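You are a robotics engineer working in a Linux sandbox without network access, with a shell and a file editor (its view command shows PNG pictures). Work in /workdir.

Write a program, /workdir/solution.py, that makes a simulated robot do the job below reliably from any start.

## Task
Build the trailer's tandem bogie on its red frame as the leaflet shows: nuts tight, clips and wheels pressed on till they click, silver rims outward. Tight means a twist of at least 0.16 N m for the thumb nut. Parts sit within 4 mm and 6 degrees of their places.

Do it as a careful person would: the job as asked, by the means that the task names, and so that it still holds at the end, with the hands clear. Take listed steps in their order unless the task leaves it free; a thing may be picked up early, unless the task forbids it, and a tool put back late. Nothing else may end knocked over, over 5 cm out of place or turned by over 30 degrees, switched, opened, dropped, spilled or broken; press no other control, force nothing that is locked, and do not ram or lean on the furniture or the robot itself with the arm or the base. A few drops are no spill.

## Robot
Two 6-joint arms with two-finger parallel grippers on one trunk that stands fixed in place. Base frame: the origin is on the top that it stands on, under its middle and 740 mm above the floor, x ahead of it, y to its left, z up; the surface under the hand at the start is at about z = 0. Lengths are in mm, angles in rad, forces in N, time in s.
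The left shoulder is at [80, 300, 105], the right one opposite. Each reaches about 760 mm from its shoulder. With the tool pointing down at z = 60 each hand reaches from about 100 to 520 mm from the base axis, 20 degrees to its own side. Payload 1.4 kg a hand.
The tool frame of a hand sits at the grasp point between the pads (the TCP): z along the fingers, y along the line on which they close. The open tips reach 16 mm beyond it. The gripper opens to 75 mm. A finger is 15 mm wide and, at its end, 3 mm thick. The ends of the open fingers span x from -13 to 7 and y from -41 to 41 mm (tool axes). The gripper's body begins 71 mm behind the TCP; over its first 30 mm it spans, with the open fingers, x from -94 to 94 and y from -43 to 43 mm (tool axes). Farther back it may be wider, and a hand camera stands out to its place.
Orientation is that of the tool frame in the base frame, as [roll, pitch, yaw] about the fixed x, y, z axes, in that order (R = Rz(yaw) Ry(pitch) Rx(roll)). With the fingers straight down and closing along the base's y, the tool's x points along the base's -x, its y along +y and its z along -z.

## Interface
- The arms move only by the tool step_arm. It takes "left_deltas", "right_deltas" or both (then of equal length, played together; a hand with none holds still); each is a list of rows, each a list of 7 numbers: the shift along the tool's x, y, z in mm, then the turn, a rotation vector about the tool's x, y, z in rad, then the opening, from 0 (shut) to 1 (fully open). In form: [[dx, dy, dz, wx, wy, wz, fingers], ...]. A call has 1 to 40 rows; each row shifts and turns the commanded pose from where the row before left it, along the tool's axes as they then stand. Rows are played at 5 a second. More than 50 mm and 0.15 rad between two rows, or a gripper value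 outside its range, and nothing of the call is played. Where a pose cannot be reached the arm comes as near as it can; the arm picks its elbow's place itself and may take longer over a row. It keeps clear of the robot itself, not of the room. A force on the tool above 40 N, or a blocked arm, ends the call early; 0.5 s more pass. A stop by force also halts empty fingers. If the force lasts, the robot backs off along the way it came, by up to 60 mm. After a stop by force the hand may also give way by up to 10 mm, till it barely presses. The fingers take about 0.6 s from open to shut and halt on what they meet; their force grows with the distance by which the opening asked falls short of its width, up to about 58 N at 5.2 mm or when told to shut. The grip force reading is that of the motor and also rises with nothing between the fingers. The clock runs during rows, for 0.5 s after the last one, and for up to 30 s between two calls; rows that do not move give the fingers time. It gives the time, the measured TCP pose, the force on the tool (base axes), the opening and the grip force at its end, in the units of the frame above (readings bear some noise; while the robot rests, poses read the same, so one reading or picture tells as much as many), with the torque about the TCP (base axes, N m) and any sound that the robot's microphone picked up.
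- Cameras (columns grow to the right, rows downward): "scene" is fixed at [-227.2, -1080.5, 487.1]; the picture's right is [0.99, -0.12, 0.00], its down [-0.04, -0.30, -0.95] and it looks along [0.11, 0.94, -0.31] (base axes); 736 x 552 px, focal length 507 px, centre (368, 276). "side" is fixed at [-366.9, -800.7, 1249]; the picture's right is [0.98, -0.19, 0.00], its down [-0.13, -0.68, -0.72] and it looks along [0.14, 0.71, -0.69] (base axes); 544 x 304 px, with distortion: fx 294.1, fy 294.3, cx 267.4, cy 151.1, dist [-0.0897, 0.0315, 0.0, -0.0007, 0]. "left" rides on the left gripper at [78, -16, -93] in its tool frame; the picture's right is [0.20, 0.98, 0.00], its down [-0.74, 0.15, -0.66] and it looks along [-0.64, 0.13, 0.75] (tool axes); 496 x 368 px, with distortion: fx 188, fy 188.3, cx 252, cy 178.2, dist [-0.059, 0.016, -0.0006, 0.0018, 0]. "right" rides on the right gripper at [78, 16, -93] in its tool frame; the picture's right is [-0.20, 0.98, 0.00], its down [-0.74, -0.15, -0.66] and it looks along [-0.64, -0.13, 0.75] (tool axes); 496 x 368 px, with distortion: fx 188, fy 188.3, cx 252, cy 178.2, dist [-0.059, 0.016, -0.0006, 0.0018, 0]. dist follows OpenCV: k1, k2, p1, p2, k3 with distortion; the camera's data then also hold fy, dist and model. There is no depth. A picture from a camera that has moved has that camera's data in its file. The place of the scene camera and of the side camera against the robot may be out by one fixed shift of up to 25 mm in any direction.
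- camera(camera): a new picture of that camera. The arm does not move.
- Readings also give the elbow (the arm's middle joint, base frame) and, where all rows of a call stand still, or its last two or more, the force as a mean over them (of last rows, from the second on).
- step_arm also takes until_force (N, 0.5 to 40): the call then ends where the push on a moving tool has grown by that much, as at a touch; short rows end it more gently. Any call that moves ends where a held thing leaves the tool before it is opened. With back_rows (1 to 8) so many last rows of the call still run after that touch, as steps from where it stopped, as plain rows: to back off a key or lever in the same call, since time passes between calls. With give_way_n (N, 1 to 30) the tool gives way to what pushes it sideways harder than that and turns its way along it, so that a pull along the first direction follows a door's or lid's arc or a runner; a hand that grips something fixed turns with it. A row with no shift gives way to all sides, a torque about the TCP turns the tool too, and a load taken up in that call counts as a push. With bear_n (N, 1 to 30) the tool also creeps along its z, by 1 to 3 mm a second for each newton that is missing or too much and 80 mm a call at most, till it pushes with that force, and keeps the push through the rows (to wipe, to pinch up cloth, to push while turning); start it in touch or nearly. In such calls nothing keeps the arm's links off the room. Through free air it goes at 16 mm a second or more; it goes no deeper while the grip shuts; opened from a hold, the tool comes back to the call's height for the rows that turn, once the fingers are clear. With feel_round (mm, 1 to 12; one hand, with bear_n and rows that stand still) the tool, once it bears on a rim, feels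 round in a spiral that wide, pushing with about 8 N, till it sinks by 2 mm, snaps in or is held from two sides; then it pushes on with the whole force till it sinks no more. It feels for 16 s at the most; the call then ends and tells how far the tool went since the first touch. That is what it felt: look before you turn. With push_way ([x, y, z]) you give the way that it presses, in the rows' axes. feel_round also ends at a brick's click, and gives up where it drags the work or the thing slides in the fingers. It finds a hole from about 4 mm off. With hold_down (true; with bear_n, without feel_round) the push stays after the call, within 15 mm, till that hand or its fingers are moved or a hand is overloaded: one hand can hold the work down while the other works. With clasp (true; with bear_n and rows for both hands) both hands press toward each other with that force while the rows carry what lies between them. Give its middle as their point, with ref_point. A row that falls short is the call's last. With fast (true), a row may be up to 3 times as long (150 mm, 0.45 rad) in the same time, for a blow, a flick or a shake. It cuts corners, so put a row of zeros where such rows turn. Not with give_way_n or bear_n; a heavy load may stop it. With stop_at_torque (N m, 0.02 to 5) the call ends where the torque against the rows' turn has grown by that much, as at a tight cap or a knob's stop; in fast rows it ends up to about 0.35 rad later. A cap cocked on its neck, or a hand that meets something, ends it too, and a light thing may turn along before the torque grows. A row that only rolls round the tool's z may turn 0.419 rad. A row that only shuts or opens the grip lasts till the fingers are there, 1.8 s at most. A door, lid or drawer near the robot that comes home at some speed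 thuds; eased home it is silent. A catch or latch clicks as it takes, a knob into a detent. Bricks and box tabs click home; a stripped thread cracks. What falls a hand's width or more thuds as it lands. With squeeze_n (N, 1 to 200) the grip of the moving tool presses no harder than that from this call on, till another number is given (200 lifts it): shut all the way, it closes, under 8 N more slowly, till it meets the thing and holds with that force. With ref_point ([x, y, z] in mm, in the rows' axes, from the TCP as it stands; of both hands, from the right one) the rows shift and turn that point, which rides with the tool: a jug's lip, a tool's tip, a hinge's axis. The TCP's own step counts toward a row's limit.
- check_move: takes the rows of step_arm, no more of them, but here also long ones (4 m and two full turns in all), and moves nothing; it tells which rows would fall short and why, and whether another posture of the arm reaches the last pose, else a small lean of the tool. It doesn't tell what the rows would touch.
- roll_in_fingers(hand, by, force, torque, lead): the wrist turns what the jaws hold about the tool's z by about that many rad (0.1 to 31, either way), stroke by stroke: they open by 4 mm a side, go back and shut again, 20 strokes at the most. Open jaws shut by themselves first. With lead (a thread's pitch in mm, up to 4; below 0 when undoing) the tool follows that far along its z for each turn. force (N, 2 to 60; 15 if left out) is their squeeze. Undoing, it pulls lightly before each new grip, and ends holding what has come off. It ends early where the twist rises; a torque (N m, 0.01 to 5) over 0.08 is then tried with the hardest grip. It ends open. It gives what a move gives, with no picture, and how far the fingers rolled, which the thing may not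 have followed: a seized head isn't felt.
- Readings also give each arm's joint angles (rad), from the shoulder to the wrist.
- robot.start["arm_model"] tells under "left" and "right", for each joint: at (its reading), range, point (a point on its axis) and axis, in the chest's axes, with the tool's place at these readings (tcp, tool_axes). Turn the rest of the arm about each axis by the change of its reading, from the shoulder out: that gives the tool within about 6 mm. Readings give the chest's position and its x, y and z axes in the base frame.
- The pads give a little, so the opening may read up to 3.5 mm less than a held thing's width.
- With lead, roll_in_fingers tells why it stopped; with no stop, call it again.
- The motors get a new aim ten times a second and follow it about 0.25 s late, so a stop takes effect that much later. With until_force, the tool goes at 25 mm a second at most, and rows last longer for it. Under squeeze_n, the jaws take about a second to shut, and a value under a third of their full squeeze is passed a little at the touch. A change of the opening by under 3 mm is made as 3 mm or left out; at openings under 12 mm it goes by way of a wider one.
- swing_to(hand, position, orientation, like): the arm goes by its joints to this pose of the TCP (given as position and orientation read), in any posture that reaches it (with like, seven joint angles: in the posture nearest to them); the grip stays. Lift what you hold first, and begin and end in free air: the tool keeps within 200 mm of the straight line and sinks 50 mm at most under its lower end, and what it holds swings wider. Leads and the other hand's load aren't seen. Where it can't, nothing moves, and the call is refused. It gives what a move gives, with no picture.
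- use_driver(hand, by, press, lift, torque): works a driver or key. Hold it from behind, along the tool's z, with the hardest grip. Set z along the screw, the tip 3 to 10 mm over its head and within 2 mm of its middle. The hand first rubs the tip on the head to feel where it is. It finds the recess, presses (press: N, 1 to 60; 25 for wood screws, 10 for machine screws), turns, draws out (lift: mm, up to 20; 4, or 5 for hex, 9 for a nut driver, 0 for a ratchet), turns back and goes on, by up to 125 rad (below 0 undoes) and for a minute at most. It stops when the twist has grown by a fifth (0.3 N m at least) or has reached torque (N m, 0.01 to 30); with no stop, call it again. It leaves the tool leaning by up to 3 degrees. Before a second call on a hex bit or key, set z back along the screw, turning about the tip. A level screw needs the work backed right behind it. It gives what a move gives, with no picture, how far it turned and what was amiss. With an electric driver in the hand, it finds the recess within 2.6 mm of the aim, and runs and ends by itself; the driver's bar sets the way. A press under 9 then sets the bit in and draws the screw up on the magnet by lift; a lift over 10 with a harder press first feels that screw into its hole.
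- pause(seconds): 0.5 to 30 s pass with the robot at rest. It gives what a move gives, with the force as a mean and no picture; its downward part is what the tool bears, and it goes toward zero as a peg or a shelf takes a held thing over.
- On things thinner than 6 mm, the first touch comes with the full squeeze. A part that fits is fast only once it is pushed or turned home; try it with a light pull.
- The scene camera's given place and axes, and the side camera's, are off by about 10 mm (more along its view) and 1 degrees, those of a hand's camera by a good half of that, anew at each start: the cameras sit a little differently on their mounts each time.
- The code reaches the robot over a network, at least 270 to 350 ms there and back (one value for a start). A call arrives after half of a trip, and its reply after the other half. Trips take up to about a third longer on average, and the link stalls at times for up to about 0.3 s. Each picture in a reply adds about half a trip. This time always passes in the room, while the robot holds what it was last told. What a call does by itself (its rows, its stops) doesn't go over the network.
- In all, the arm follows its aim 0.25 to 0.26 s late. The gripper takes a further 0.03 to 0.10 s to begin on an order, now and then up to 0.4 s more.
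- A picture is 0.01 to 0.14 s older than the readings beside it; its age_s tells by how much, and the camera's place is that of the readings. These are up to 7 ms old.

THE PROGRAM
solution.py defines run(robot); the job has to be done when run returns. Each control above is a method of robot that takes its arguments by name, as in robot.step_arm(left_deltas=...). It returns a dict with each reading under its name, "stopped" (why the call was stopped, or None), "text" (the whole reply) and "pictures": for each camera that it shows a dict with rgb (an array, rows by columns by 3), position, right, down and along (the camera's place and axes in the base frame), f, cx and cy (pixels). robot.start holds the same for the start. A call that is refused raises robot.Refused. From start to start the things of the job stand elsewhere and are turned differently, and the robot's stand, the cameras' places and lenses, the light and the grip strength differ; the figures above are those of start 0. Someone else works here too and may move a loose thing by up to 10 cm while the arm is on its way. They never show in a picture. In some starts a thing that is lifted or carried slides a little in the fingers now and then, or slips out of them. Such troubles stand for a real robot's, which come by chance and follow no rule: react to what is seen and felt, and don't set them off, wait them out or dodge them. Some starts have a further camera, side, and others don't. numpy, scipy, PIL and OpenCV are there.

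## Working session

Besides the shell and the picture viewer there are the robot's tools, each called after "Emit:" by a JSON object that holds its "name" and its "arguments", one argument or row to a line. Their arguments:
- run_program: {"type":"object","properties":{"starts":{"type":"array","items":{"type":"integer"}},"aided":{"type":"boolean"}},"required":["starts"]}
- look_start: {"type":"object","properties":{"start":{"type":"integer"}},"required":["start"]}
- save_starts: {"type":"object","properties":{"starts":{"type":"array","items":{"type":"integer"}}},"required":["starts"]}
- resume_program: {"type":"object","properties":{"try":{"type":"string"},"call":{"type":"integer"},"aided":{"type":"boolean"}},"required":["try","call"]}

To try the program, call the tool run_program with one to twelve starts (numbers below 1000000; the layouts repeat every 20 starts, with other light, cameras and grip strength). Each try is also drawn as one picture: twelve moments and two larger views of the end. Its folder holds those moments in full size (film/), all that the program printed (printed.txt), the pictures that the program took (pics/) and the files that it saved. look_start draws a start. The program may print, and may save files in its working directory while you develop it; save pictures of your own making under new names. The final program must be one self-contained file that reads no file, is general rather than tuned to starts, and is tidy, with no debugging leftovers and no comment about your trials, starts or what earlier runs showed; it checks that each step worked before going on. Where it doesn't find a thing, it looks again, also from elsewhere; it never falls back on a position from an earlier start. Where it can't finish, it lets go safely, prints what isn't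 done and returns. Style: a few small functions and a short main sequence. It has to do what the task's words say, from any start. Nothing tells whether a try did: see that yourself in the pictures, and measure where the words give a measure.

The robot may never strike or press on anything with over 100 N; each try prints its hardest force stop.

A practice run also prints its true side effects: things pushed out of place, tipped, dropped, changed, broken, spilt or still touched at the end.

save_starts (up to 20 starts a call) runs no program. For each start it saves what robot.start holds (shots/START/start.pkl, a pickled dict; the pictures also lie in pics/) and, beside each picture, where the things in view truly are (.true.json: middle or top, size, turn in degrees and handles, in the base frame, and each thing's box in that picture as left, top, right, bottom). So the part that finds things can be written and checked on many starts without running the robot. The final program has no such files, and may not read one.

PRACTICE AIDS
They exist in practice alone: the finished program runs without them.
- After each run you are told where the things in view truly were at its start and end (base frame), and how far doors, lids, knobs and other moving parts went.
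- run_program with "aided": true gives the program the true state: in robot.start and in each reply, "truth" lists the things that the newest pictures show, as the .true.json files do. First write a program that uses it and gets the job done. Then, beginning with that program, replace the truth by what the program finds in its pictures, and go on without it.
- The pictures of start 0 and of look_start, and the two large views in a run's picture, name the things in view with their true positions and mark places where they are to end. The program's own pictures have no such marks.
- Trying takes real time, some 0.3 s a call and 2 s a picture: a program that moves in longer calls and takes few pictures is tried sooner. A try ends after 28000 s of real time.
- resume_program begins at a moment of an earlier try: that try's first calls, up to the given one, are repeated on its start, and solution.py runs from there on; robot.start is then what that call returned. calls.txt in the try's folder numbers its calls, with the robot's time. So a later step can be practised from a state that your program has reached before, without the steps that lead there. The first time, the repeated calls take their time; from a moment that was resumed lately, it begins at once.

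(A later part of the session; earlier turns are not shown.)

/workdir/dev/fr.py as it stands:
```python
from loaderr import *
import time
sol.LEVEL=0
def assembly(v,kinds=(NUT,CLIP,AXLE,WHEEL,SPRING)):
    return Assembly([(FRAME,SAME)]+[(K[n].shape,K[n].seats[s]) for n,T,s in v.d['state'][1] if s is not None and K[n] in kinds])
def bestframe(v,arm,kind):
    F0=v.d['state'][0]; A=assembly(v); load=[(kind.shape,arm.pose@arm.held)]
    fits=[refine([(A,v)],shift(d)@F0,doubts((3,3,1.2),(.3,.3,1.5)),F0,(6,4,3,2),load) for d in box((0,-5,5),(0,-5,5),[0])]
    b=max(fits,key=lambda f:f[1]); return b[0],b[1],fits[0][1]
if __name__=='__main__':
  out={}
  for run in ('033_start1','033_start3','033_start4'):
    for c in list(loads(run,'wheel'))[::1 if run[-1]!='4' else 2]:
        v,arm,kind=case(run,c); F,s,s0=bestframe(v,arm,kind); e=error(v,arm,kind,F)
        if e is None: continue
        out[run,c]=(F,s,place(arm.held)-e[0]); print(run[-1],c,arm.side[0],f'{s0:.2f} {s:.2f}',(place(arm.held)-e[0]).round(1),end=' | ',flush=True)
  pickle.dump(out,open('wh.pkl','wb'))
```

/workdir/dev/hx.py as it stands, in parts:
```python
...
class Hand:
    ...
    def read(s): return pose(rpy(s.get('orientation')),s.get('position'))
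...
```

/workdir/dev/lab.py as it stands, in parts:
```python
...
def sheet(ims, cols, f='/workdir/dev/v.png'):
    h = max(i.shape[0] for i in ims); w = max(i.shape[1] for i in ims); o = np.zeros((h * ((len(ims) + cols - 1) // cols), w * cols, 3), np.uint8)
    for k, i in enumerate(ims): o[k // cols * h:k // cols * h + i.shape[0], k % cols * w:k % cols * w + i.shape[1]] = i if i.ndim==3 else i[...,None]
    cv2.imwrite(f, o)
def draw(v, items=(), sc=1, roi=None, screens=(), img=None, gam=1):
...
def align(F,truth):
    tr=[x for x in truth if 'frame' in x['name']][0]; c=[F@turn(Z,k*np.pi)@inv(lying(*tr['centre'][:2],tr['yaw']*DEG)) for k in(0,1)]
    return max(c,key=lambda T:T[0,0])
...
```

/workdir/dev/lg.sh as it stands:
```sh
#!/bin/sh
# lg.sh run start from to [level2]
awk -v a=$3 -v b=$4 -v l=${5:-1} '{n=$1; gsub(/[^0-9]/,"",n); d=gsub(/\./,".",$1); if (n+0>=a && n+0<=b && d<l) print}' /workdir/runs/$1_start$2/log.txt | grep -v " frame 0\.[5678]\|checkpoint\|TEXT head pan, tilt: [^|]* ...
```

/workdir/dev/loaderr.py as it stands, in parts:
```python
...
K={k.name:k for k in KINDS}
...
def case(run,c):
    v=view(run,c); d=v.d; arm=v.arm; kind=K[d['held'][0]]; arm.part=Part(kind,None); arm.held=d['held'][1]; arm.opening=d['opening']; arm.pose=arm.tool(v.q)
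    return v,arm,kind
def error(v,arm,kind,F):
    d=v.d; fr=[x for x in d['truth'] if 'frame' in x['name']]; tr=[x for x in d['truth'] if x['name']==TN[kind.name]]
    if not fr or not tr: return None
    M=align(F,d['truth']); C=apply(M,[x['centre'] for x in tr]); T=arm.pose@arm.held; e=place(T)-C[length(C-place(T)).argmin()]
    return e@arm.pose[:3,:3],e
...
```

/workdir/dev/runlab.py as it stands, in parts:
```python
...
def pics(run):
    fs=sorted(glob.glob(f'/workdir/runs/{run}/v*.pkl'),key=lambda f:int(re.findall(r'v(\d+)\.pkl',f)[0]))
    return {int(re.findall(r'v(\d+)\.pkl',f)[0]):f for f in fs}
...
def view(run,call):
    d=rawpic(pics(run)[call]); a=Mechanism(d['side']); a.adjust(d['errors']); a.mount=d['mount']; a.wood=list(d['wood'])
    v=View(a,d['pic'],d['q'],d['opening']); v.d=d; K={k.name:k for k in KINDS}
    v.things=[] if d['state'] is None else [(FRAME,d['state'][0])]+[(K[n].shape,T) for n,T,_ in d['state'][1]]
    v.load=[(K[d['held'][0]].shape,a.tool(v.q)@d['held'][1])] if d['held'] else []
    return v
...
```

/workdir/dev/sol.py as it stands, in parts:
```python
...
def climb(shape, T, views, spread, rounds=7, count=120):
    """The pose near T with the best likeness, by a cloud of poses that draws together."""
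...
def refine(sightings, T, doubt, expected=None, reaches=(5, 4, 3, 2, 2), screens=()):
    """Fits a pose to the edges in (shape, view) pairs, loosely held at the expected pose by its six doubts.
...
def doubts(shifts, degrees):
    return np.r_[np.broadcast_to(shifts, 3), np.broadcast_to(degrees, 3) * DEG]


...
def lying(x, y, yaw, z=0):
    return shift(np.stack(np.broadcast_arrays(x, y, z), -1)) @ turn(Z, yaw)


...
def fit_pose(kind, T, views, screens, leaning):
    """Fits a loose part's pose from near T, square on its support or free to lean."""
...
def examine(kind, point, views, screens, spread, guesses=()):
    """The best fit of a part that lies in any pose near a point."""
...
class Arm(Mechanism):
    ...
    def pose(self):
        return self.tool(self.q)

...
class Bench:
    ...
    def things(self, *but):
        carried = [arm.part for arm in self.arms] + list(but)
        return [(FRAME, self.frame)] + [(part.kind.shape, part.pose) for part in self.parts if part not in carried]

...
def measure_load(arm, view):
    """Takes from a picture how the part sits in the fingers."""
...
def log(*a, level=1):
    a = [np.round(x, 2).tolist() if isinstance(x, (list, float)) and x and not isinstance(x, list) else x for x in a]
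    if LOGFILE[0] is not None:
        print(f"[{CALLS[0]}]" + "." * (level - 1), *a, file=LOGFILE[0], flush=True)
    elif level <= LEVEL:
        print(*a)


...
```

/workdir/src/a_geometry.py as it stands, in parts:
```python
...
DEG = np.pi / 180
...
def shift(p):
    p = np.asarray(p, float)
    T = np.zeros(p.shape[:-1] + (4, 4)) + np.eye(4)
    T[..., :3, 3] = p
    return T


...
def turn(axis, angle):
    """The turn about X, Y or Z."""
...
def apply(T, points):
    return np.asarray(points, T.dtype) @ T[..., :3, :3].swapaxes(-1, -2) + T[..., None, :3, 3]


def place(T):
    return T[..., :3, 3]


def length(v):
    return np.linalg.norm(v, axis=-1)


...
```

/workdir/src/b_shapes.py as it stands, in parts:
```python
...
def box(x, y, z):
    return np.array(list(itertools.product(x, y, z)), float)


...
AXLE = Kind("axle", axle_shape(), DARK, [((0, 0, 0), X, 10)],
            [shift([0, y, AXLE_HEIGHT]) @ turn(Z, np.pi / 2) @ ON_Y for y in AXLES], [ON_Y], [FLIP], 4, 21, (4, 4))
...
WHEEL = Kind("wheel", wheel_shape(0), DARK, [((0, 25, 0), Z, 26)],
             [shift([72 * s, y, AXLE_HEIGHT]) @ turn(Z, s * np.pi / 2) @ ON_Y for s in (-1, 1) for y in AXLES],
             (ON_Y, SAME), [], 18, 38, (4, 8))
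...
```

View /workdir/dev/v.png

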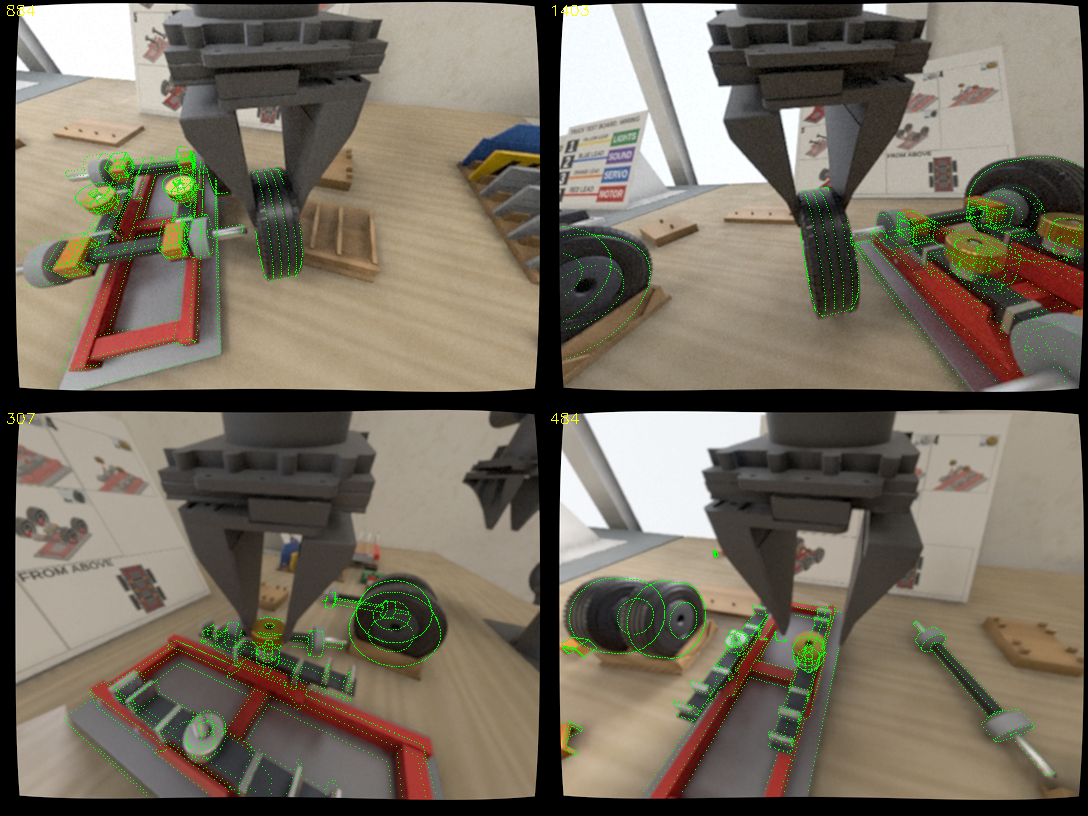

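```bash
cd /workdir/dev; export OMP_NUM_THREADS=1; W=130 ./lg.sh 033 16 264 308 3 | grep -v "settle"; python - <<'E'
from runlab import *
P=pics('033_start16')
for c in P:
    if 260<c<500:
        d=pickle.load(open(P[c],'rb')); print(c,[(x['name'][:5],x['centre'],x['yaw'],x['tilt']) for x in d['truth'] if 'frame' in x['name'] or 'nut' in x['name'] and x['centre'][2]>30])
E
grep -h "led in thumb" ../runs/03[123]*/log.txt | cut -c1-80
```

```text
[264] load 0.66 0.81 [-2. 0.1 -0.3] [0. 3.1 -0. ] 23.4
[269].. creep 15.9 [0.9 -1.1 0. ] [2.2, -2.7, 0.3]
[270].. creep 10.2 [-0.5 0.7 0. ] [-1.5, 0.7, -0.3]
[271].. creep 6.9 [-0.5 0.9 0. ] [1.7, -3.1, 2.9]
[272].. creep 6.8 [-0.8 0.6 0. ] [2.5, -1.3, 2.6]
[273].. creep 6.9 [-1.2 0.5 0. ] [2.9, -2.0, 5.6]
[274].. creep 6.7 [-1.1 0.6 0. ] [1.8, -0.2, 6.9]
[274] led in thumb nut 0 0 6.7 [-1.1 0.6 6.7] [1.8, -0.2, 6.9] (369.3,-56.2,79.2 yaw 104 z [0.1, -0.38, -0.92])
[276].. creep 10.6 [-1.1 0.6 -0. ] [-3.5, 4.0, -6.2]
[277].. creep -4.6 [-0.8 -0.6 0. ] [-2.1, 2.0, -2.1]
[281] load 0.73 0.39 [0.4 0.1 -0.3] [-0. -0. 0.] 23.2
[288].. creep 13.0 [-0.6 0.4 0. ] [2.4, -3.6, 0.9]
[289].. creep 10.4 [-0. -0.3 0. ] [3.3, -3.3, 2.2]
[290].. creep 8.4 [-1.1 1.1 0. ] [-1.7, 0.8, -1.3]
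[291].. creep 6.5 [-0.7 0.6 0. ] [1.1, -1.9, 4.0]
[292].. creep 6.2 [-0.8 0.5 0. ] [-0.6, 3.1, 3.2]
[293].. creep 6.4 [-0.9 0.4 0. ] [1.1, -1.1, 6.1]
[294].. creep 6.1 [-1.2 0.2 0. ] [3.2, -2.2, 8.9]
[294] led in thumb nut 0 1 6.1 [-1.2 0.2 6.1] [3.2, -2.2, 8.9] (368.8,-56.7,79.4 yaw 104 z [0.1, -0.37, -0.92])
[296].. creep 10.8 [-0.1 0.4 -0. ] [-1.7, 0.3, -3.0]
[297].. creep 10.2 [-0.1 -0.1 -0. ] [-4.3, 4.3, -9.3]
[298].. creep 9.8 [-0.4 -0. -0. ] [3.8, -3.3, -4.4]
[299].. creep 9.7 [-0.3 0.1 -0. ] [5.9, -6.6, -5.5]
[300].. creep 9.4 [-0.6 -0.1 -0. ] [5.5, -4.4, -9.8]
[307] load 0.78 0.77 [0.9 0.2 0.1] [0.1 -2. -0. ] 22.4
[307] frame 0.25 [1.1 -0.1 -0.3] [0. -0.1 -0.2]
[308]. route 10 10.0
264 [('bogie', [370.0, -20.0, 35.0], -90.0, 0), ('thumb', [371.0, -58.0, 80.0], -176.0, 0)]
281 [('bogie', [370.0, -20.0, 35.0], -90.0, 0), ('thumb', [370.0, -54.0, 82.0], -177.0, 0)]
307 [('bogie', [370.0, -18.0, 38.0], -90.0, 3), ('thumb', [370.0, -50.0, 76.0], 173.0, 3)]
310 [('bogie', [361.0, 71.0, 53.0], -96.0, 25), ('thumb', [359.0, 56.0, 101.0], 160.0, 25)]
312 [('bogie', [347.0, 62.0, 42.0], -93.0, 3), ('thumb', [297.0, -24.0, 172.0], -110.0, 32)]
314 [('bogie', [347.0, 62.0, 42.0], -93.0, 3), ('thumb', [387.0, 58.0, 122.0], -35.0, 29)]
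323 [('bogie', [347.0, 62.0, 42.0], -93.0, 3), ('thumb', [347.0, 28.0, 85.0], -100.0, 21)]
340 [('bogie', [347.0, 62.0, 42.0], -93.0, 3), ('thumb', [346.0, 27.0, 85.0], -99.0, 26)]
344 [('bogie', [347.0, 62.0, 42.0], -93.0, 3), ('thumb', [344.0, 29.0, 85.0], -99.0, 30)]
360 [('bogie', [347.0, 62.0, 42.0], -93.0, 3), ('thumb', [343.0, 28.0, 87.0], -99.0, 30)]
373 [('bogie', [347.0, 62.0, 42.0], -93.0, 3), ('thumb', [343.0, 27.0, 87.0], -99.0, 30)]
392 [('bogie', [347.0, 62.0, 42.0], -93.0, 3), ('thumb', [341.0, 27.0, 86.0], -99.0, 30)]
406 [('bogie', [347.0, 62.0, 42.0], -93.0, 3), ('thumb', [344.0, 28.0, 88.0], -99.0, 30)]
426 [('bogie', [347.0, 62.0, 42.0], -93.0, 3)]
442 [('bogie', [347.0, 62.0, 42.0], -93.0, 3)]
444 [('bogie', [347.0, 62.0, 42.0], -93.0, 3)]
446 [('bogie', [347.0, 62.0, 42.0], -93.0, 3)]
465 [('bogie', [347.0, 62.0, 42.0], -93.0, 3), ('thumb', [342.0, 29.0, 90.0], 171.0, 4)]
484 [('bogie', [347.0, 62.0, 42.0], -93.0, 3), ('thumb', [343.0, 28.0, 78.0], 178.0, 3)]
[239] led in thumb nut 1 0 3.2 [ 1.3 -0.1  3.2] [2.6, -2.3, 8.4] (293.9,30.5,81.
[373] led in thumb nut 0 0 4.2 [-0.2 -0.5  4.2] [-1.0, -0.6, 10.5] (292.7,-37.3,
[360] led in thumb nut 1 0 4.4 [ 0.1 -0.1  4.4] [1.7, -1.4, 8.1] (292.3,30.3,79.
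[513] led in thumb nut 0 0 5.1 [-0.3  0.1  5.1] [0.4, 1.6, 9.4] (293.0,-36.7,78.
[248] led in thumb nut 1 0 4.0 [ 0.1 -0.6  4. ] [-1.9, 1.4, 5.7] (378.1,-31.4,80
[414] led in thumb nut 0 0 4.7 [ 0.8 -0.6  4.7] [1.2, 0.6, 4.6] (379.7,-95.7,79.
[293] led in thumb nut 0 0 5.1 [-0.8 -0.5  5.1] [2.0, -4.3, 5.6] (298.6,-115.5,7
[436] led in thumb nut 1 0 5.2 [-1.  -0.4  5.2] [0.7, 0.2, 6.6] (300.4,-49.1,79.
[274] led in thumb nut 0 0 6.7 [-1.1  0.6  6.7] [1.8, -0.2, 6.9] (369.3,-56.2,79
[294] led in thumb nut 0 1 6.1 [-1.2  0.2  6.1] [3.2, -2.2, 8.9] (368.8,-56.7,79
[332] led in thumb nut 0 0 19.2 [-1.2 -0.8 19.2] [-4.3, -2.2, 11.6] (344.9,22.4,
[354] led in thumb nut 0 1 15.6 [ 1.  -1.  15.6] [0.2, -2.3, 6.6] (339.4,21.7,84
[369] led in thumb nut 0 2 14.9 [-0.1 -0.3 14.9] [-0.1, -1.8, 4.9] (339.5,21.9,8
[382] led in thumb nut 0 3 9.9 [-0.9 -1.3  9.9] [-3.5, 1.0, 9.1] (338.7,21.7,85.
[402] led in thumb nut 0 4 14.9 [-0.1 -0.4 14.9] [0.0, -2.0, 7.4] (338.7,21.9,85
[418] led in thumb nut 0 5 9.6 [-0.2 -0.5  9.6] [-0.4, -0.2, 8.0] (338.0,21.4,85
[479] led in thumb nut 0 0 4.4 [ 0.7 -0.2  4.4] [-1.7, 0.4, 9.1] (343.2,23.0,86.
[665] led in thumb nut 1 0 2.9 [-0.9  0.3  2.9] [0.0, -2.5, 9.4] (349.4,90.4,86.
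[258] led in thumb nut 1 0 3.8 [-0.1  0.3  3.8] [-1.0, -0.4, 9.8] (363.5,-55.4,8
[394] led in thumb nut 0 0 3.6 [ 0.1 -0.7  3.6] [1.6, 1.8, 10.4] (362.5,-117.8,8
[283] led in thumb nut 0 0 3.8 [-0.7  0.4  3.8] [-3.5, -1.6, 4.5] (316.7,-171.5,
[404] led in thumb nut 1 0 4.7 [-0.4 -0.5  4.7] [-5.0, 6.8, 0.4] (283.6,-101.2,8
[234] led in thumb nut 0 0 3.5 [-0.6  0.1  3.5] [0.0, -4.1, 8.0] (269.8,-42.4,80
[366] led in thumb nut 1 0 3.1 [-0.   0.2  3.1] [3.4, -0.8, 8.7] (272.5,25.1,78.
```

```bash
cd /workdir/dev; export OMP_NUM_THREADS=1
W=150 ./lg.sh 033 0 100 260 1 | grep -v "choose\|inspect\|hover" ; W=170 ./lg.sh 033 0 625 700 1
```

```text
[103] load 0.78 0.65 [1.1 -0. -0.8] [-0. 0.6 -0. ] 13.2
[118] led in leaf spring 0 0 6.0 [-0.6 0.6 1.4] [-1.6, 2.4, 4.8] (295.4,-37.2,63.8 yaw -178 z [0.19, 0.01, -0.98])
[122] SEATED leaf spring 0 0.44 [-0.6 -0.5 1.4] [-0.4 0.3 -0.1]
[133] gripped 0.7 16.5 [0.8 0. 1. ]
[136] load 0.4 0.42 [-0.3 0.1 -0.2] [0. 1. -0.] 16.5
[146] led in washer 1 0 19.6 [-0.2 0.1 19.6] [1.2, -2.2, 7.9] (292.1,30.8,67.1 yaw 32 z [-0.02, -0.03, -1.0])
[150] load 0.53 0.34 [0.1 0.3 -0.8] [0. 3.2 -0. ] 16.5
[162] led in washer 1 1 18.1 [-0.2 0.5 18.1] [-0.4, 1.3, 7.3] (292.7,31.5,68.6 yaw 32 z [-0.06, -0.05, -1.0])
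[166] load 0.47 0.45 [0.9 0.1 -0.2] [0. 0.2 -0. ] 15.4
[177] led in washer 1 2 18.1 [0.7 -0.2 18.1] [0.2, -1.7, 8.6] (291.7,30.6,68.7 yaw 32 z [-0.06, -0.05, -1.0])
[181] load 0.59 0.49 [1. 0.2 -0.8] [0. 1.4 -0. ] 15.4
[193] led in washer 1 3 18.5 [0.2 -0.2 18.5] [1.0, -1.8, 8.6] (290.9,30.4,68.3 yaw 32 z [-0.08, -0.06, -0.99])
[196] load 0.5 0.36 [0.4 0.1 -0.3] [0. 1.4 -0. ] 15.4
[208] led in washer 1 4 19.2 [0.1 0.4 19.2] [0.5, -1.4, 8.1] (290.6,30.7,67.6 yaw 32 z [-0.11, -0.07, -0.99])
[212] load 0.55 0.53 [0.3 0.1 -0.5] [0.1 0.3 -0. ] 15.4
[221] led in washer 1 5 19.3 [-1.1 0.3 19.3] [-0.8, 1.0, 7.4] (290.8,30.4,67.7 yaw 32 z [-0.11, -0.07, -0.99])
[223] TROUBLE the washer doesn't go on
[225] drop inf 13.5 (270.0,110.0,4.3 yaw 0 z [0.0, 0.0, 1.0]) 0.0
[228] load 0.65 0.28 [0. -0. 0.1] [-0. -0.8 0. ] 15.4
[256] TROUBLE the fingers met something
[629] gripped 1.0 9.2 [0.4 0. 0.9]
[635] load 0.56 0.36 [-0.1 -0.1 -0.1] [0. -0.1 0. ] 9.2
[646] led in axle 0 0 -0.2 [-0.4 -0.3 -0.2] [0.3, 0.8, -0.8] (347.2,-3.8,70.5 yaw -88 z [-0.0, 0.18, -0.98])
[650] SEATED axle 0 0.53 [-0.1 -0.2 -0.1] [-0. -0.1 0.4]
[650] choose axle [[1.1]] stops 0
[655] inspect axle right (239.3,-310.6,16.3 yaw -91 z [-1.0, 0.02, 0.0]) 0.73 [3.2 -0.1 0.5]
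[655] choose axle [[1.0]] stops 0
[658] hover axle 0.13 [0.2 -0.2 -0.3] [-0. 0.2 0. ] (240.3,-310.6,28.3 yaw 179 z [-0.0, 0.0, -1.0])
[658] TROUBLE the axle has moved
[659] choose axle [[9.0]] stops 0
[663] inspect axle right (253.8,-314.7,14.0 yaw 56 z [0.83, -0.55, -0.0]) 0.23 [14.5 -4.1 -2.4]
[663] TROUBLE the axle isn't where it was
[672] found axle (294.2,-342.1,17.2 yaw 53 z [0.8, -0.6, -0.0]) 0.65
[672] choose axle [[4.5]] stops 0
[676] inspect axle right (295.1,-341.6,15.2 yaw -127 z [-0.8, 0.6, 0.0]) 0.63 [0.9 0.5 -2. ]
[676] choose axle [[5.0]] stops 0
[680] hover axle 0.49 [0.1 0.3 -0.2] [-0.1 0.2 0.4] (292.6,-339.7,26.8 yaw 143 z [0.27, -0.2, -0.94])
[687] gripped -0.1 12.8 [-0.7 0. 0.4]
[688] TROUBLE the grip on the axle is wrong
[690] choose axle [[13.0]] stops 0
[694] inspect axle right (298.4,-339.2,17.9 yaw -127 z [-0.8, 0.6, -0.0]) 0.57 [3.1 2.1 2.9]
[694] choose axle [[12.3]] stops 0
[697] hover axle 0.55 [-0.4 0.3 -0.4] [0.4 0.4 0.1] (295.9,-337.3,29.5 yaw 143 z [0.27, -0.21, -0.94])
```

```bash
cd /workdir/dev; export OMP_NUM_THREADS=1; python loaderr.py washer 033_start0 033_start1 033_start3 033_start4 033_start7 033_start13 033_start16 | cut -c5-90; python - <<'E'
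from loaderr import *
sol.LEVEL=0
ims=[]
for run,c in (('033_start0',136),('033_start0',150),('033_start0',196)):
    v,arm,kind=case(run,c); L=[(kind.shape,arm.pose@arm.held)]
    ims.append(draw(v,L+v.things[:1],sc=6,roi=(60,70),gam=.8))
for c in (676,680,697):
    v=view('033_start0',c); L=[t for t in v.things if t[0] is AXLE.shape and t[1][2,3]<40]
    ims.append(draw(v,L,sc=2,roi=(180,150),gam=.6))
sheet(ims,3)
E
```

```text
start0 136 left tool [-2.8  1.1 -2.4] world [-1.7 -2.4  2.5] held [ 1.5  0.1 13.7] 0.5
start0 150 left tool [-4.7  1.5 -1. ] world [-3.2 -3.7  1.2] held [ 1.6  0.5 12.9] 0.7
start0 166 left tool [-5.7  1.4 -0.8] world [-4.  -4.2  1.3] held [ 2.5  0.5 12.7] 0.7
start0 181 left tool [-5.3  1.6 -1.5] world [-3.5 -4.1  1.9] held [ 3.5  0.8 11.9] 0.8
start0 196 left tool [-4.   1.5 -1.8] world [-2.4 -3.3  2.2] held [ 3.8  0.9 11.5] 0.7
start0 212 left tool [-4.   1.2 -2.7] world [-2.4 -2.9  3.2] held [ 4.1  1.  11.1] 0.7
start0 272 left tool [-1.6 -0.3  1.3] world [ 1.3  1.  -1.3] held [ 0.6  0.3 15.4] 0.8
start0 308 left tool [-0.5 -0.6  0.8] world [-0.4 -1.  -0.4] held [ 4.5  0.1 15.4] 0.7
start1 148 right tool [ 1.3 -0.3  0.1] world [-0.3 -1.3 -0.3] held [ 1.6 -0.  15.2] 0.
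start1 204 left tool [-1.1 -0.1  0.5] world [ 0.3 -1.2 -0.1] held [ 2.8  0.3 15.4] 0.7
start3 157 left tool [-0.2  0.4  0.2] world [ 0.3  0.3 -0.1] held [ 1.9  0.2 15.3] 0.8
start3 206 right tool [-2.1  0.2  0.6] world [ 0.7 -1.7 -1.3] held [-0.2 -0.2 16.7] 0.
start4 196 right tool [ 1.  -0.1 -1.5] world [-1.  -1.   1.1] held [ 1.1 -0.1 13.7] 0.
start4 235 left tool [-0.6  0.3  0.9] world [-0.3 -0.4 -0.9] held [ 1.2  0.  16.2] 0.8
start7 148 left tool [-2.5  0.2  1.9] world [ 1.7  1.9 -1.8] held [ 0.   0.1 15. ] 0.8
start7 180 left tool [ 0.1  0.7 -0.9] world [-0.4  0.9  0.7] held [ 3.2 -0.1 15. ] 0.6
start13 167 left tool [-1.1  0.7  1.2] world [-0.2  1.1 -1.3] held [ 0.9  0.1 15.9] 0.
start13 228 left tool [-1.4 -0.   1. ] world [ 0.4 -1.6 -0.4] held [ 2.6  0.1 16.2] 0.
start16 172 right tool [-0.7  0.5  1.1] world [-0.2  1.  -0.9] held [ 1.5 -0.1 14.7] 0
start16 201 right tool [-1.2  0.5  0.9] world [ 0.6  1.2 -0.7] held [-0.6 -0.2 15.2] 0
```

View /workdir/dev/v.png

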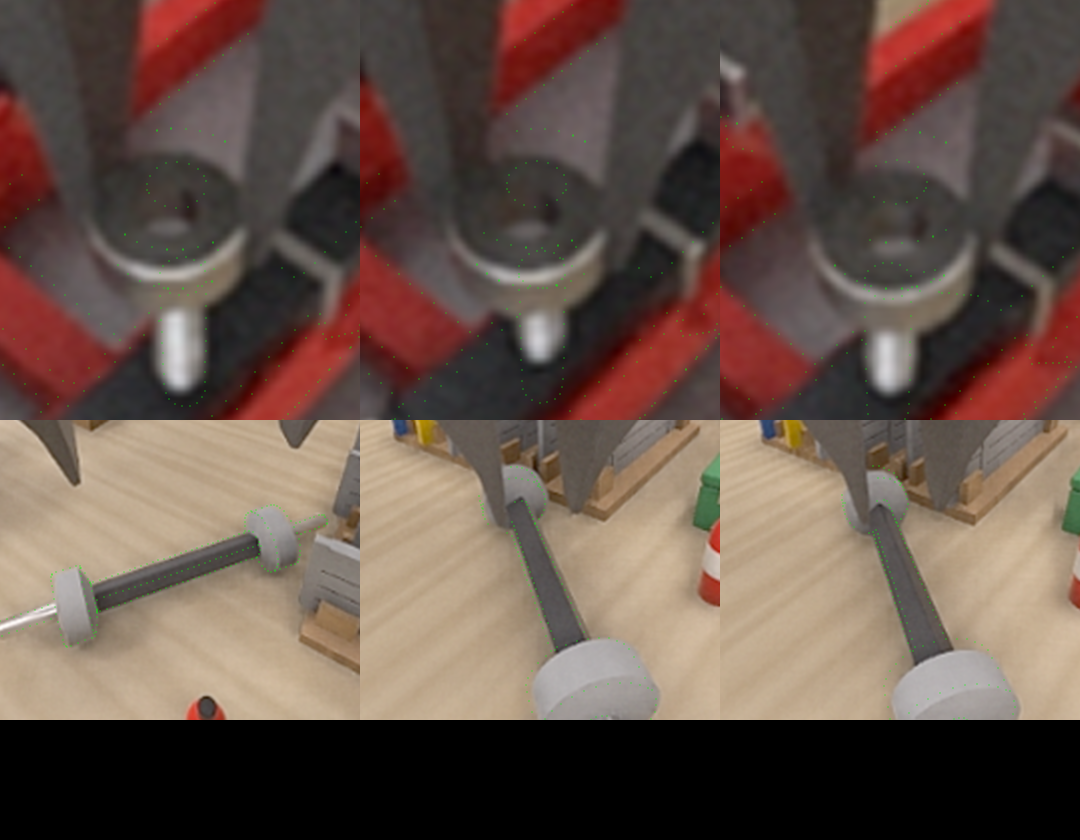

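```bash
cd /workdir/dev; export OMP_NUM_THREADS=1; cat > mkheld.py <<'E'
from fr import *
out={}
for run in sys.argv[2:]:
    log_=open(f'/workdir/runs/{run}/log.txt').read(); M=None; last={}
    for c,f in pics(run).items():
        if f'[{c}] frame' not in log_ or f'[{c}] load' not in log_: continue
        v,arm,kind=case(run,c); fr=[x for x in v.d['truth'] if 'frame' in x['name']]
        if not fr or fr[0]['tilt']: continue
        if M is None: M=align(v.d['state'][0],v.d['truth']); M=lying(M[0,3],M[1,3],np.arctan2(M[1,0],M[0,0]))
        F0=M@lying(*fr[0]['centre'][:2],fr[0]['yaw']*DEG); F0=F0 if F0[:3,0]@v.d['state'][0][:3,0]>0 else F0@turn(Z,np.pi)
        F,s,H=refine([(assembly(v),v)],F0,doubts((3,3,1.2),(.3,.3,1.5)),F0,(6,4,3,2,2),v.load); e=error(v,arm,kind,F)
        if e is not None and s>.55 and length(e[0])<15: out[run,c]=(kind.name,place(arm.held)-e[0])
pickle.dump(out,open(sys.argv[1],'wb'))
E
(python mkheld.py h0.pkl 033_start0 033_start1 033_start3 033_start6 &  python mkheld.py h1.pkl 033_start4 033_start7 033_start13 033_start16; wait)
cat > held.py <<'E'
from fr import *
W={**pickle.load(open('h0.pkl','rb')),**pickle.load(open('h1.pkl','rb'))}
def test(measure,names,spread,verbose=False,every=1):
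  rng=np.random.default_rng(0)
  for name in names:
    R=[]; t=time.time()
    for (run,c),(n,h) in [w for w in W.items() if w[1][0]==name][::every if name!='wheel' else 2]:
        v,arm,kind=case(run,c); arm.held=arm.held.copy(); arm.held[[0,2],3]=h[[0,2]]+rng.uniform(-spread,spread,2); arm.held[1,3]=0; h0=arm.held
        measure(arm,v); e=(place(arm.held)-h)[[0,2]]; R.append(e)
        if verbose and length(e)>2: print('   ',run[-2:],c,e.round(1),(place(h0)-h)[[0,2]].round(1))
    R=np.array(R); print(name,len(R),'mean',R.mean(0).round(1),'sd',R.std(0).round(1),'>2:',(length(R)>2).sum(),'>3:',(length(R)>3).sum(),round((time.time()-t)/len(R),2),flush=True)
def multi(arm,view,pen=.006,step=3,n=2):
    shape,own=arm.part.kind.shape,copy(view); own.pose=arm.mount
    near=np.arange(-n,n+1)*step
    guesses=[climb(shape,arm.held,[own],doubts((3,.2,2),(.1,7,.1))),*shift(box(near,[0],near))@arm.held]
    fits=[refine([(shape,own)],T,doubts((3,.3,3),(.5,3,.5)),arm.held,(4,3,2,2,2)) for T in guesses]
    arm.held=max(fits,key=lambda f:f[1]-pen*length(place(f[0])-place(arm.held)))[0]
if __name__=='__main__':
    test(eval(sys.argv[1]),sys.argv[3].split(',') if len(sys.argv)>3 else K,float(sys.argv[2]),len(sys.argv)>3)
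E
(python held.py measure_load 4 > o0.txt; python held.py measure_load 1 >> o0.txt) & python held.py multi 4 > o1.txt; wait; cat o0.txt; echo; cat o1.txt
```

```text
leaf spring 16 mean [ 0.4 -0.3] sd [2.4 2.4] >2: 8 >3: 7 0.05
washer 19 mean [-0.6  0.1] sd [1.7 2. ] >2: 10 >3: 7 0.05
thumb nut 14 mean [-1.7  1.9] sd [0.9 1.4] >2: 10 >3: 5 0.05
axle 14 mean [ 0.8 -0.7] sd [2.1 2.1] >2: 12 >3: 7 0.05
clip 32 mean [0.7 0.2] sd [1.7 2.1] >2: 21 >3: 13 0.04
wheel 26 mean [-0.3  0.4] sd [2.1 1.7] >2: 15 >3: 10 0.06
leaf spring 16 mean [ 0.3 -0.6] sd [0.5 0.6] >2: 0 >3: 0 0.05
washer 19 mean [-0.2  0.5] sd [1. 1.] >2: 1 >3: 1 0.05
thumb nut 14 mean [-0.5  0.5] sd [0.5 0.4] >2: 0 >3: 0 0.05
axle 14 mean [ 0.3 -0.3] sd [0.6 0.6] >2: 0 >3: 0 0.06
clip 32 mean [0.3 0. ] sd [0.5 0.5] >2: 0 >3: 0 0.04
wheel 26 mean [0.  0.2] sd [0.4 0.6] >2: 0 >3: 0 0.06

leaf spring 16 mean [ 0.4 -0.8] sd [0.3 0.7] >2: 2 >3: 0 0.23
washer 19 mean [-0.6  0.7] sd [1.3 1.3] >2: 8 >3: 3 0.18
thumb nut 14 mean [-0.7  0.4] sd [0.8 1.1] >2: 3 >3: 0 0.18
axle 14 mean [ 0.2 -0.7] sd [1.1 1.4] >2: 3 >3: 2 0.24
clip 32 mean [ 1.1 -0.6] sd [1.7 1.9] >2: 16 >3: 8 0.15
wheel 26 mean [0.1 0.2] sd [0.5 0.8] >2: 0 >3: 0 0.43
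```

```bash
cd /workdir/dev; export OMP_NUM_THREADS=1; python - <<'E'
from held import *
rows={}
for (run,c),(n,h) in W.items():
    L=open(f'/workdir/runs/{run}/log.txt').read(); i=L.index(f'[{c}] load'); pre=L[:i]
    if pre.rfind('] gripped')<pre.rfind('] load'): continue
    v,arm,kind=case(run,c); e0=(place(arm.held)-h)[[0,2]]; h0=arm.held
    measure_load(arm,v); e1=(place(arm.held)-h)[[0,2]]; arm.held=h0; multi(arm,v,.015); e2=(place(arm.held)-h)[[0,2]]
    rows.setdefault(n,[]).append(np.r_[e0,e1,e2])
    if max(length(e0),length(e1),length(e2))>2.3: print(n,run[9:],c,e0.round(1),e1.round(1),e2.round(1))
for n,R in rows.items(): R=np.array(R); print(n,len(R),R.mean(0).round(1),R.std(0).round(1))
E
```

```text
washer 0 136 [-3.8  0.1] [-4.1 -0.2] [-0.5  0.8]
washer 0 272 [-1.2  1.9] [-1.7  1.7] [-1.6  1.5]
thumb nut 0 352 [-0.6  2.2] [-0.9  2.3] [-1.   2.4]
clip 1 621 [-0.1  1.9] [-0.2  1.7] [-1.2  2.3]
wheel 1 965 [-2.   4.7] [-1.5  3.7] [0.2 1.5]
wheel 1 1362 [-2.4  0.2] [-1.1 -0.8] [-0.4 -1.3]
wheel 1 1434 [-1.6  3. ] [-0.1  0.7] [0.3 0.2]
washer 3 206 [-1.7 -0.2] [-1.6  0.4] [-2.1  1.3]
clip 3 774 [ 0.3 -0.1] [0.6 0. ] [ 2.2 -1.4]
wheel 3 830 [-2.6  1.4] [-2.3  0.5] [0.4 0.2]
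wheel 3 984 [-2.3  1.7] [-1.   1.1] [-0.7  1.3]
wheel 3 1041 [0.3 2.9] [0.4 1.5] [ 0.5 -0.5]
washer 4 235 [-0.4  1.5] [0.2 0.8] [ 2.1 -1.6]
axle 4 547 [-0.5 -1.9] [-0.6 -2. ] [-0.5 -3. ]
clip 4 578 [-1.2  2. ] [-0.9  1. ] [-0.9  0.1]
clip 4 657 [ 0.6 -0.2] [ 1.  -0.5] [ 3.  -1.8]
wheel 4 816 [0.  3.3] [0.  2.5] [-1.2 -0.5]
wheel 4 1247 [-2.1  2.8] [-1.6  2. ] [0.3 0.8]
washer 7 148 [-2.   2.5] [-2.6  2.1] [-2.4  1.9]
thumb nut 7 355 [-2.3  1.7] [-2.1  1.4] [-1.7  0.8]
axle 7 506 [-2.6  0.9] [-2.   0.3] [0.4 1.3]
clip 7 661 [-0.8  2.8] [-1.3  1.9] [-2.1  2.5]
clip 7 1148 [-1.6  3.6] [-1.7  3.5] [-1.7  3.5]
clip 7 1233 [1.3 0.9] [2.6 1.1] [ 0.7 -0.3]
washer 13 228 [-1.3  0.8] [-1.6  1.2] [-2.2  2.4]
leaf spring 16 69 [-0.3 -0.3] [ 0.5 -2. ] [ 0.7 -2.4]
leaf spring 16 126 [-2.   0.3] [-1.6  2.3] [ 0.3 -0.5]
thumb nut 16 264 [ 2.  -1.5] [ 0.1 -1.9] [ 0.1 -1.9]
leaf spring 15 [-0.4  0.4  0.1 -0.2  0.4 -0.6] [0.8 0.7 0.6 0.9 0.4 0.7]
washer 14 [-1.   0.6 -1.1  0.6 -0.7  0.6] [1.1 1.1 1.1 0.9 1.2 1.1]
thumb nut 13 [-0.6  0.2 -0.6  0.2 -0.6  0.3] [1.  1.  0.6 1.  0.7 1. ]
axle 11 [-0.7 -0.5 -0.6 -0.5 -0.5 -0.3] [1.1 0.8 1.  0.8 0.6 1.1]
clip 21 [-0.3  1.1 -0.   1.   0.3  0.4] [0.8 1.  0.9 0.9 1.3 1.3]
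wheel 13 [-0.9  1.7 -0.5  0.9 -0.   0.1] [1.3 1.6 0.9 1.3 0.5 0.8]
```

```bash
cd /workdir/dev; export OMP_NUM_THREADS=1; cat > insp.py <<'E'
from fr import *
import re
def inspections(run):
    L=open(f'/workdir/runs/{run}/log.txt').read(); P=pics(run); keys=list(P); M=None
    for c in keys[22:]:
        d=pickle.load(open(P[c],'rb'))
        if M is None and any('frame' in x['name'] for x in d['truth']): M=align(d['state'][0],d['truth']); M=lying(M[0,3],M[1,3],np.arctan2(M[1,0],M[0,0])); break
    for m in re.finditer(r'\[(\d+)\] inspect (.*?) (left|right) \(([^,]*),([^,]*),(\S*) .*?\) (\S+) \[(.*?)\]',L):
        c=int(m[1]); cs=[keys[keys.index(c)-1],c]; tr=[x for k in cs for x in pickle.load(open(P[k],'rb'))['truth'] if x['name']==TN[m[2]]]
        if not tr: continue
        p=np.array([float(x) for x in m.group(4,5,6)]); C=apply(M,[x['centre'] for x in tr]); k=length(C-p).argmin()
        yield c,cs,K[m[2]],m[3],p,float(m[7]),p-np.array(m[8].split(),float),C[k],tr[k]
if __name__=='__main__':
  R={}
  for run in sys.argv[1:]:
    for c,cs,kind,side,p,q,p0,t,tr in inspections(run):
        R.setdefault(kind.name,[]).append(p-t)
        if length(p-t)>3.5 or q<.5: print(run[9:],c,kind.name,side[0],t.round(0),tr['tilt'],(p-t).round(1),q)
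  for n,r in R.items(): print(n,len(r),np.median(r,0).round(1),(np.median(abs(r-np.median(r,0)),0)*1.5).round(1))
E
python insp.py 033_start{0,1,3,4,6,7,13,16} | sed 's/  */ /g; s/\[ /[/g'
```

```text
0 52 leaf spring l [475. 441. 11.] 0 [4.8 -0.1 0.2] 0.79
0 126 washer l [401. 550. 4.] 0 [6.3 -0.7 0. ] 0.75
0 295 washer l [529. 308. 4.] 0 [3.4 -1.5 -0.4] 0.81
0 663 axle r [297. -341. 16.] 120 [-43.1 26.4 -2. ] 0.23
1 172 washer l [581. 251. 4.] 0 [48. 29.3 1.2] 0.0
1 644 clip r [213. -21. 7.] 0 [2.2 134.3 0. ] 0.76
1 947 wheel r [294. -364. 50.] 90 [0.9 -8.2 -2.6] 0.55
1 1411 wheel r [178. 36. 43.] 90 [-0.4 4.3 -1.5] 0.58
3 52 leaf spring l [543. 341. 11.] 0 [-0.8 2.6 2.4] 0.74
3 93 leaf spring l [408. 374. 11.] 0 [-0.7 3.2 1.3] 0.78
3 616 clip l [563. 199. 7.] 0 [-1. 2.4 2.4] 0.75
3 652 clip l [429. 8. 7.] 0 [142.4 261.1 1. ] 0.61
3 681 clip r [313. -54. 60.] 0 [-62.5 85.9 -52.7] 0.81
3 798 wheel r [235. -349. 50.] 90 [4.6 -1.7 -4.3] 0.53
3 814 wheel r [207. -300. 50.] 91 [3.8 -2.4 -0.7] 0.51
3 1024 wheel l [369. 116. 50.] 90 [-0.1 2.4 -3.2] 0.58
4 535 axle r [203. -404. 16.] 0 [-0.2 -3.4 2.8] 0.72
4 760 clip r [331. -82. 60.] 0 [-76.4 164. -54.5] 0.66
4 800 wheel r [339. -337. 50.] 90 [0.5 -1.3 -2.2] 0.49
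4 860 wheel r [232. 155. 50.] 90 [2. 6.6 -10.1] 0.54
4 866 wheel r [340. -279. 50.] 90 [-0.9 -3.4 -1. ] 0.56
4 1227 wheel r [150. 50. 43.] 90 [1.6 2.7 -3. ] 0.53
4 1380 wheel r [151. 53. 43.] 90 [0.6 3.3 -2.3] 0.59
6 52 leaf spring l [636. 332. 15.] 55 [1.9 2.1 2.5] 0.66
6 120 leaf spring r [259. -112. 51.] 0 [113.5 -468.8 -34.1] 0.47
7 137 washer l [97. 117. 4.] 0 [2.7 1.4 -2.8] 0.81
7 168 washer l [564. 283. 4.] 0 [4.9 -0.1 1.3] 0.9
13 97 leaf spring l [456. 428. 11.] 0 [-2. 4.9 0.9] 0.76
13 190 washer l [209. 276. 4.] 0 [-2.7 3. -1.7] 0.79
13 204 washer l [209. 276. 4.] 0 [-2.6 2.6 -0.3] 0.75
13 252 thumb nut l [523. 322. 6.] 0 [-2.7 4.6 1.2] 0.82
13 617 clip r [154. 58. 7.] 0 [-3.8 -0.9 -0.5] 0.73
13 657 clip l [369. 270. 7.] 0 [101.2 53.1 1.2] 0.7
13 781 clip l [369. 270. 7.] 0 [-2.6 3. 0.2] 0.74
13 1050 clip l [250. -54. 60.] 0 [79.3 51.6 -52.4] 0.0
16 106 leaf spring l [563. 309. 11.] 0 [1.5 2.4 2.1] 0.65
16 241 thumb nut l [174. 216. 6.] 0 [-0.5 2.1 -4.4] 0.75
16 954 clip l [670. 326. 7.] 0 [2.3 3. -0.4] 0.8
leaf spring 19 [0.4 1.6 0.2] [1.8 1.1 1.7]
washer 19 [0.1 1.1 0. ] [2.8 1.3 1.5]
thumb nut 16 [0.4 0.8 -0.4] [1.1 1.8 0.5]
axle 22 [-0.2 -1.2 0.6] [1.4 1. 1. ]
clip 47 [-0.2 1. -0.5] [2. 1.6 1.1]
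wheel 17 [0.5 -0.3 -1.5] [1.4 3.2 1.2]
```

```bash
cd /workdir/dev; export OMP_NUM_THREADS=1; cat > iw.py <<'E'
from insp import *
ims=[]; R=[]
for run in ('033_start1','033_start3','033_start4'):
    for c,cs,kind,side,p,q,p0,t,tr in inspections(run):
        if kind is not WHEEL: continue
        V=[view(run,k) for k in cs]; own=min([x for x in V[0].things if x[0] is WHEEL.shape],key=lambda x:length(place(x[1])-p0)); scr=[x for x in V[0].things if x is not own and length(place(x[1])-p0)<x[0].radius+90]
        f=examine(kind,place(own[1]),V,scr,6+kind.shape.radius/8,[own[1]]); g=fit_pose(kind,shift(t-place(own[1]))@own[1],V,scr,False)
        print(run[9:],c,side[0],(p0-t).round(1),(place(f.pose)-t).round(1),round(f.quality,2),(place(g.pose)-t).round(1),round(g.quality,2))
        if (run[9:],c) in (('4',860),('1',947),('3',798)): ims+=[draw(v,[(kind.shape,f.pose)],sc=2.5,roi=(150,150),gam=.6,screens=scr) for v in V]
sheet(ims[::2]+ims[1::2],3)
E
python iw.py | sed 's/  */ /g; s/\[ /[/g'
```

```text
1 947 r [0.8 -2.2 -2.3] [1.1 -2.2 -1.2] 0.54 [0.7 -0.8 -0.1] 0.5
1 1109 r [1.2 -2.3 -1.5] [2.5 -2.4 2.1] 0.55 [-0.3 -0.4 1.1] 0.6
1 1182 l [0.7 0.2 -0.9] [0.1 0.6 -0.2] 0.5 [-0.3 0.8 0.2] 0.57
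1 1188 l [-0. -0.9 -0.9] [0.1 -0.5 -1.2] 0.5 [-0.6 0.8 0. ] 0.58
1 1411 r [2.4 2.7 0. ] [-0.9 3.9 -3. ] 0.62 [0.1 0. 1.4] 0.54
3 798 r [1.9 -1.4 -2.5] [0.8 -2. -0.4] 0.62 [0.6 -0.3 0.7] 0.44
3 814 r [19.5 6.3 -2.6] [2.9 -2.8 0.3] 0.5 [-0.2 0. 0.3] 0.38
3 970 r [-2.1 -2.2 0. ] [-1.8 -1.5 1.6] 0.69 [-0.8 -0.7 1.3] 0.68
3 1024 l [-1. 0.1 -2.4] [0.2 1.7 -3.3] 0.52 [-0.3 0.7 0.1] 0.51
3 1090 l [0.6 -2.8 -2.4] [-1.7 1.2 0.3] 0.69 [-0.4 0.8 0.5] 0.64
4 800 r [2.7 -1.5 -7.6] [-1.1 -1.1 0.2] 0.59 [0.3 -0.6 0. ] 0.62
4 860 r [1.1 -0.2 -3.2] [2.2 10.8 -8.6] 0.52 [0.3 0.1 -0. ] 0.45
4 866 r [-1. -2.1 -7.6] [1.6 -3.2 -2.2] 0.56 [-0.3 -0.5 0.9] 0.57
4 1055 r [3.4 -0.8 0. ] [2.4 -0.9 0.1] 0.65 [0.1 0.1 0.5] 0.69
4 1227 r [1.9 2.9 0. ] [1. 2.9 -0.7] 0.6 [-0.4 0.8 0.1] 0.69
4 1380 r [2.4 4.5 0. ] [-0.2 3.4 -4.2] 0.56 [0. 1. 0.3] 0.57
4 1558 r [2.4 0.2 0. ] [1.8 0.2 -0.3] 0.54 [-0. 0.6 0.2] 0.59
```

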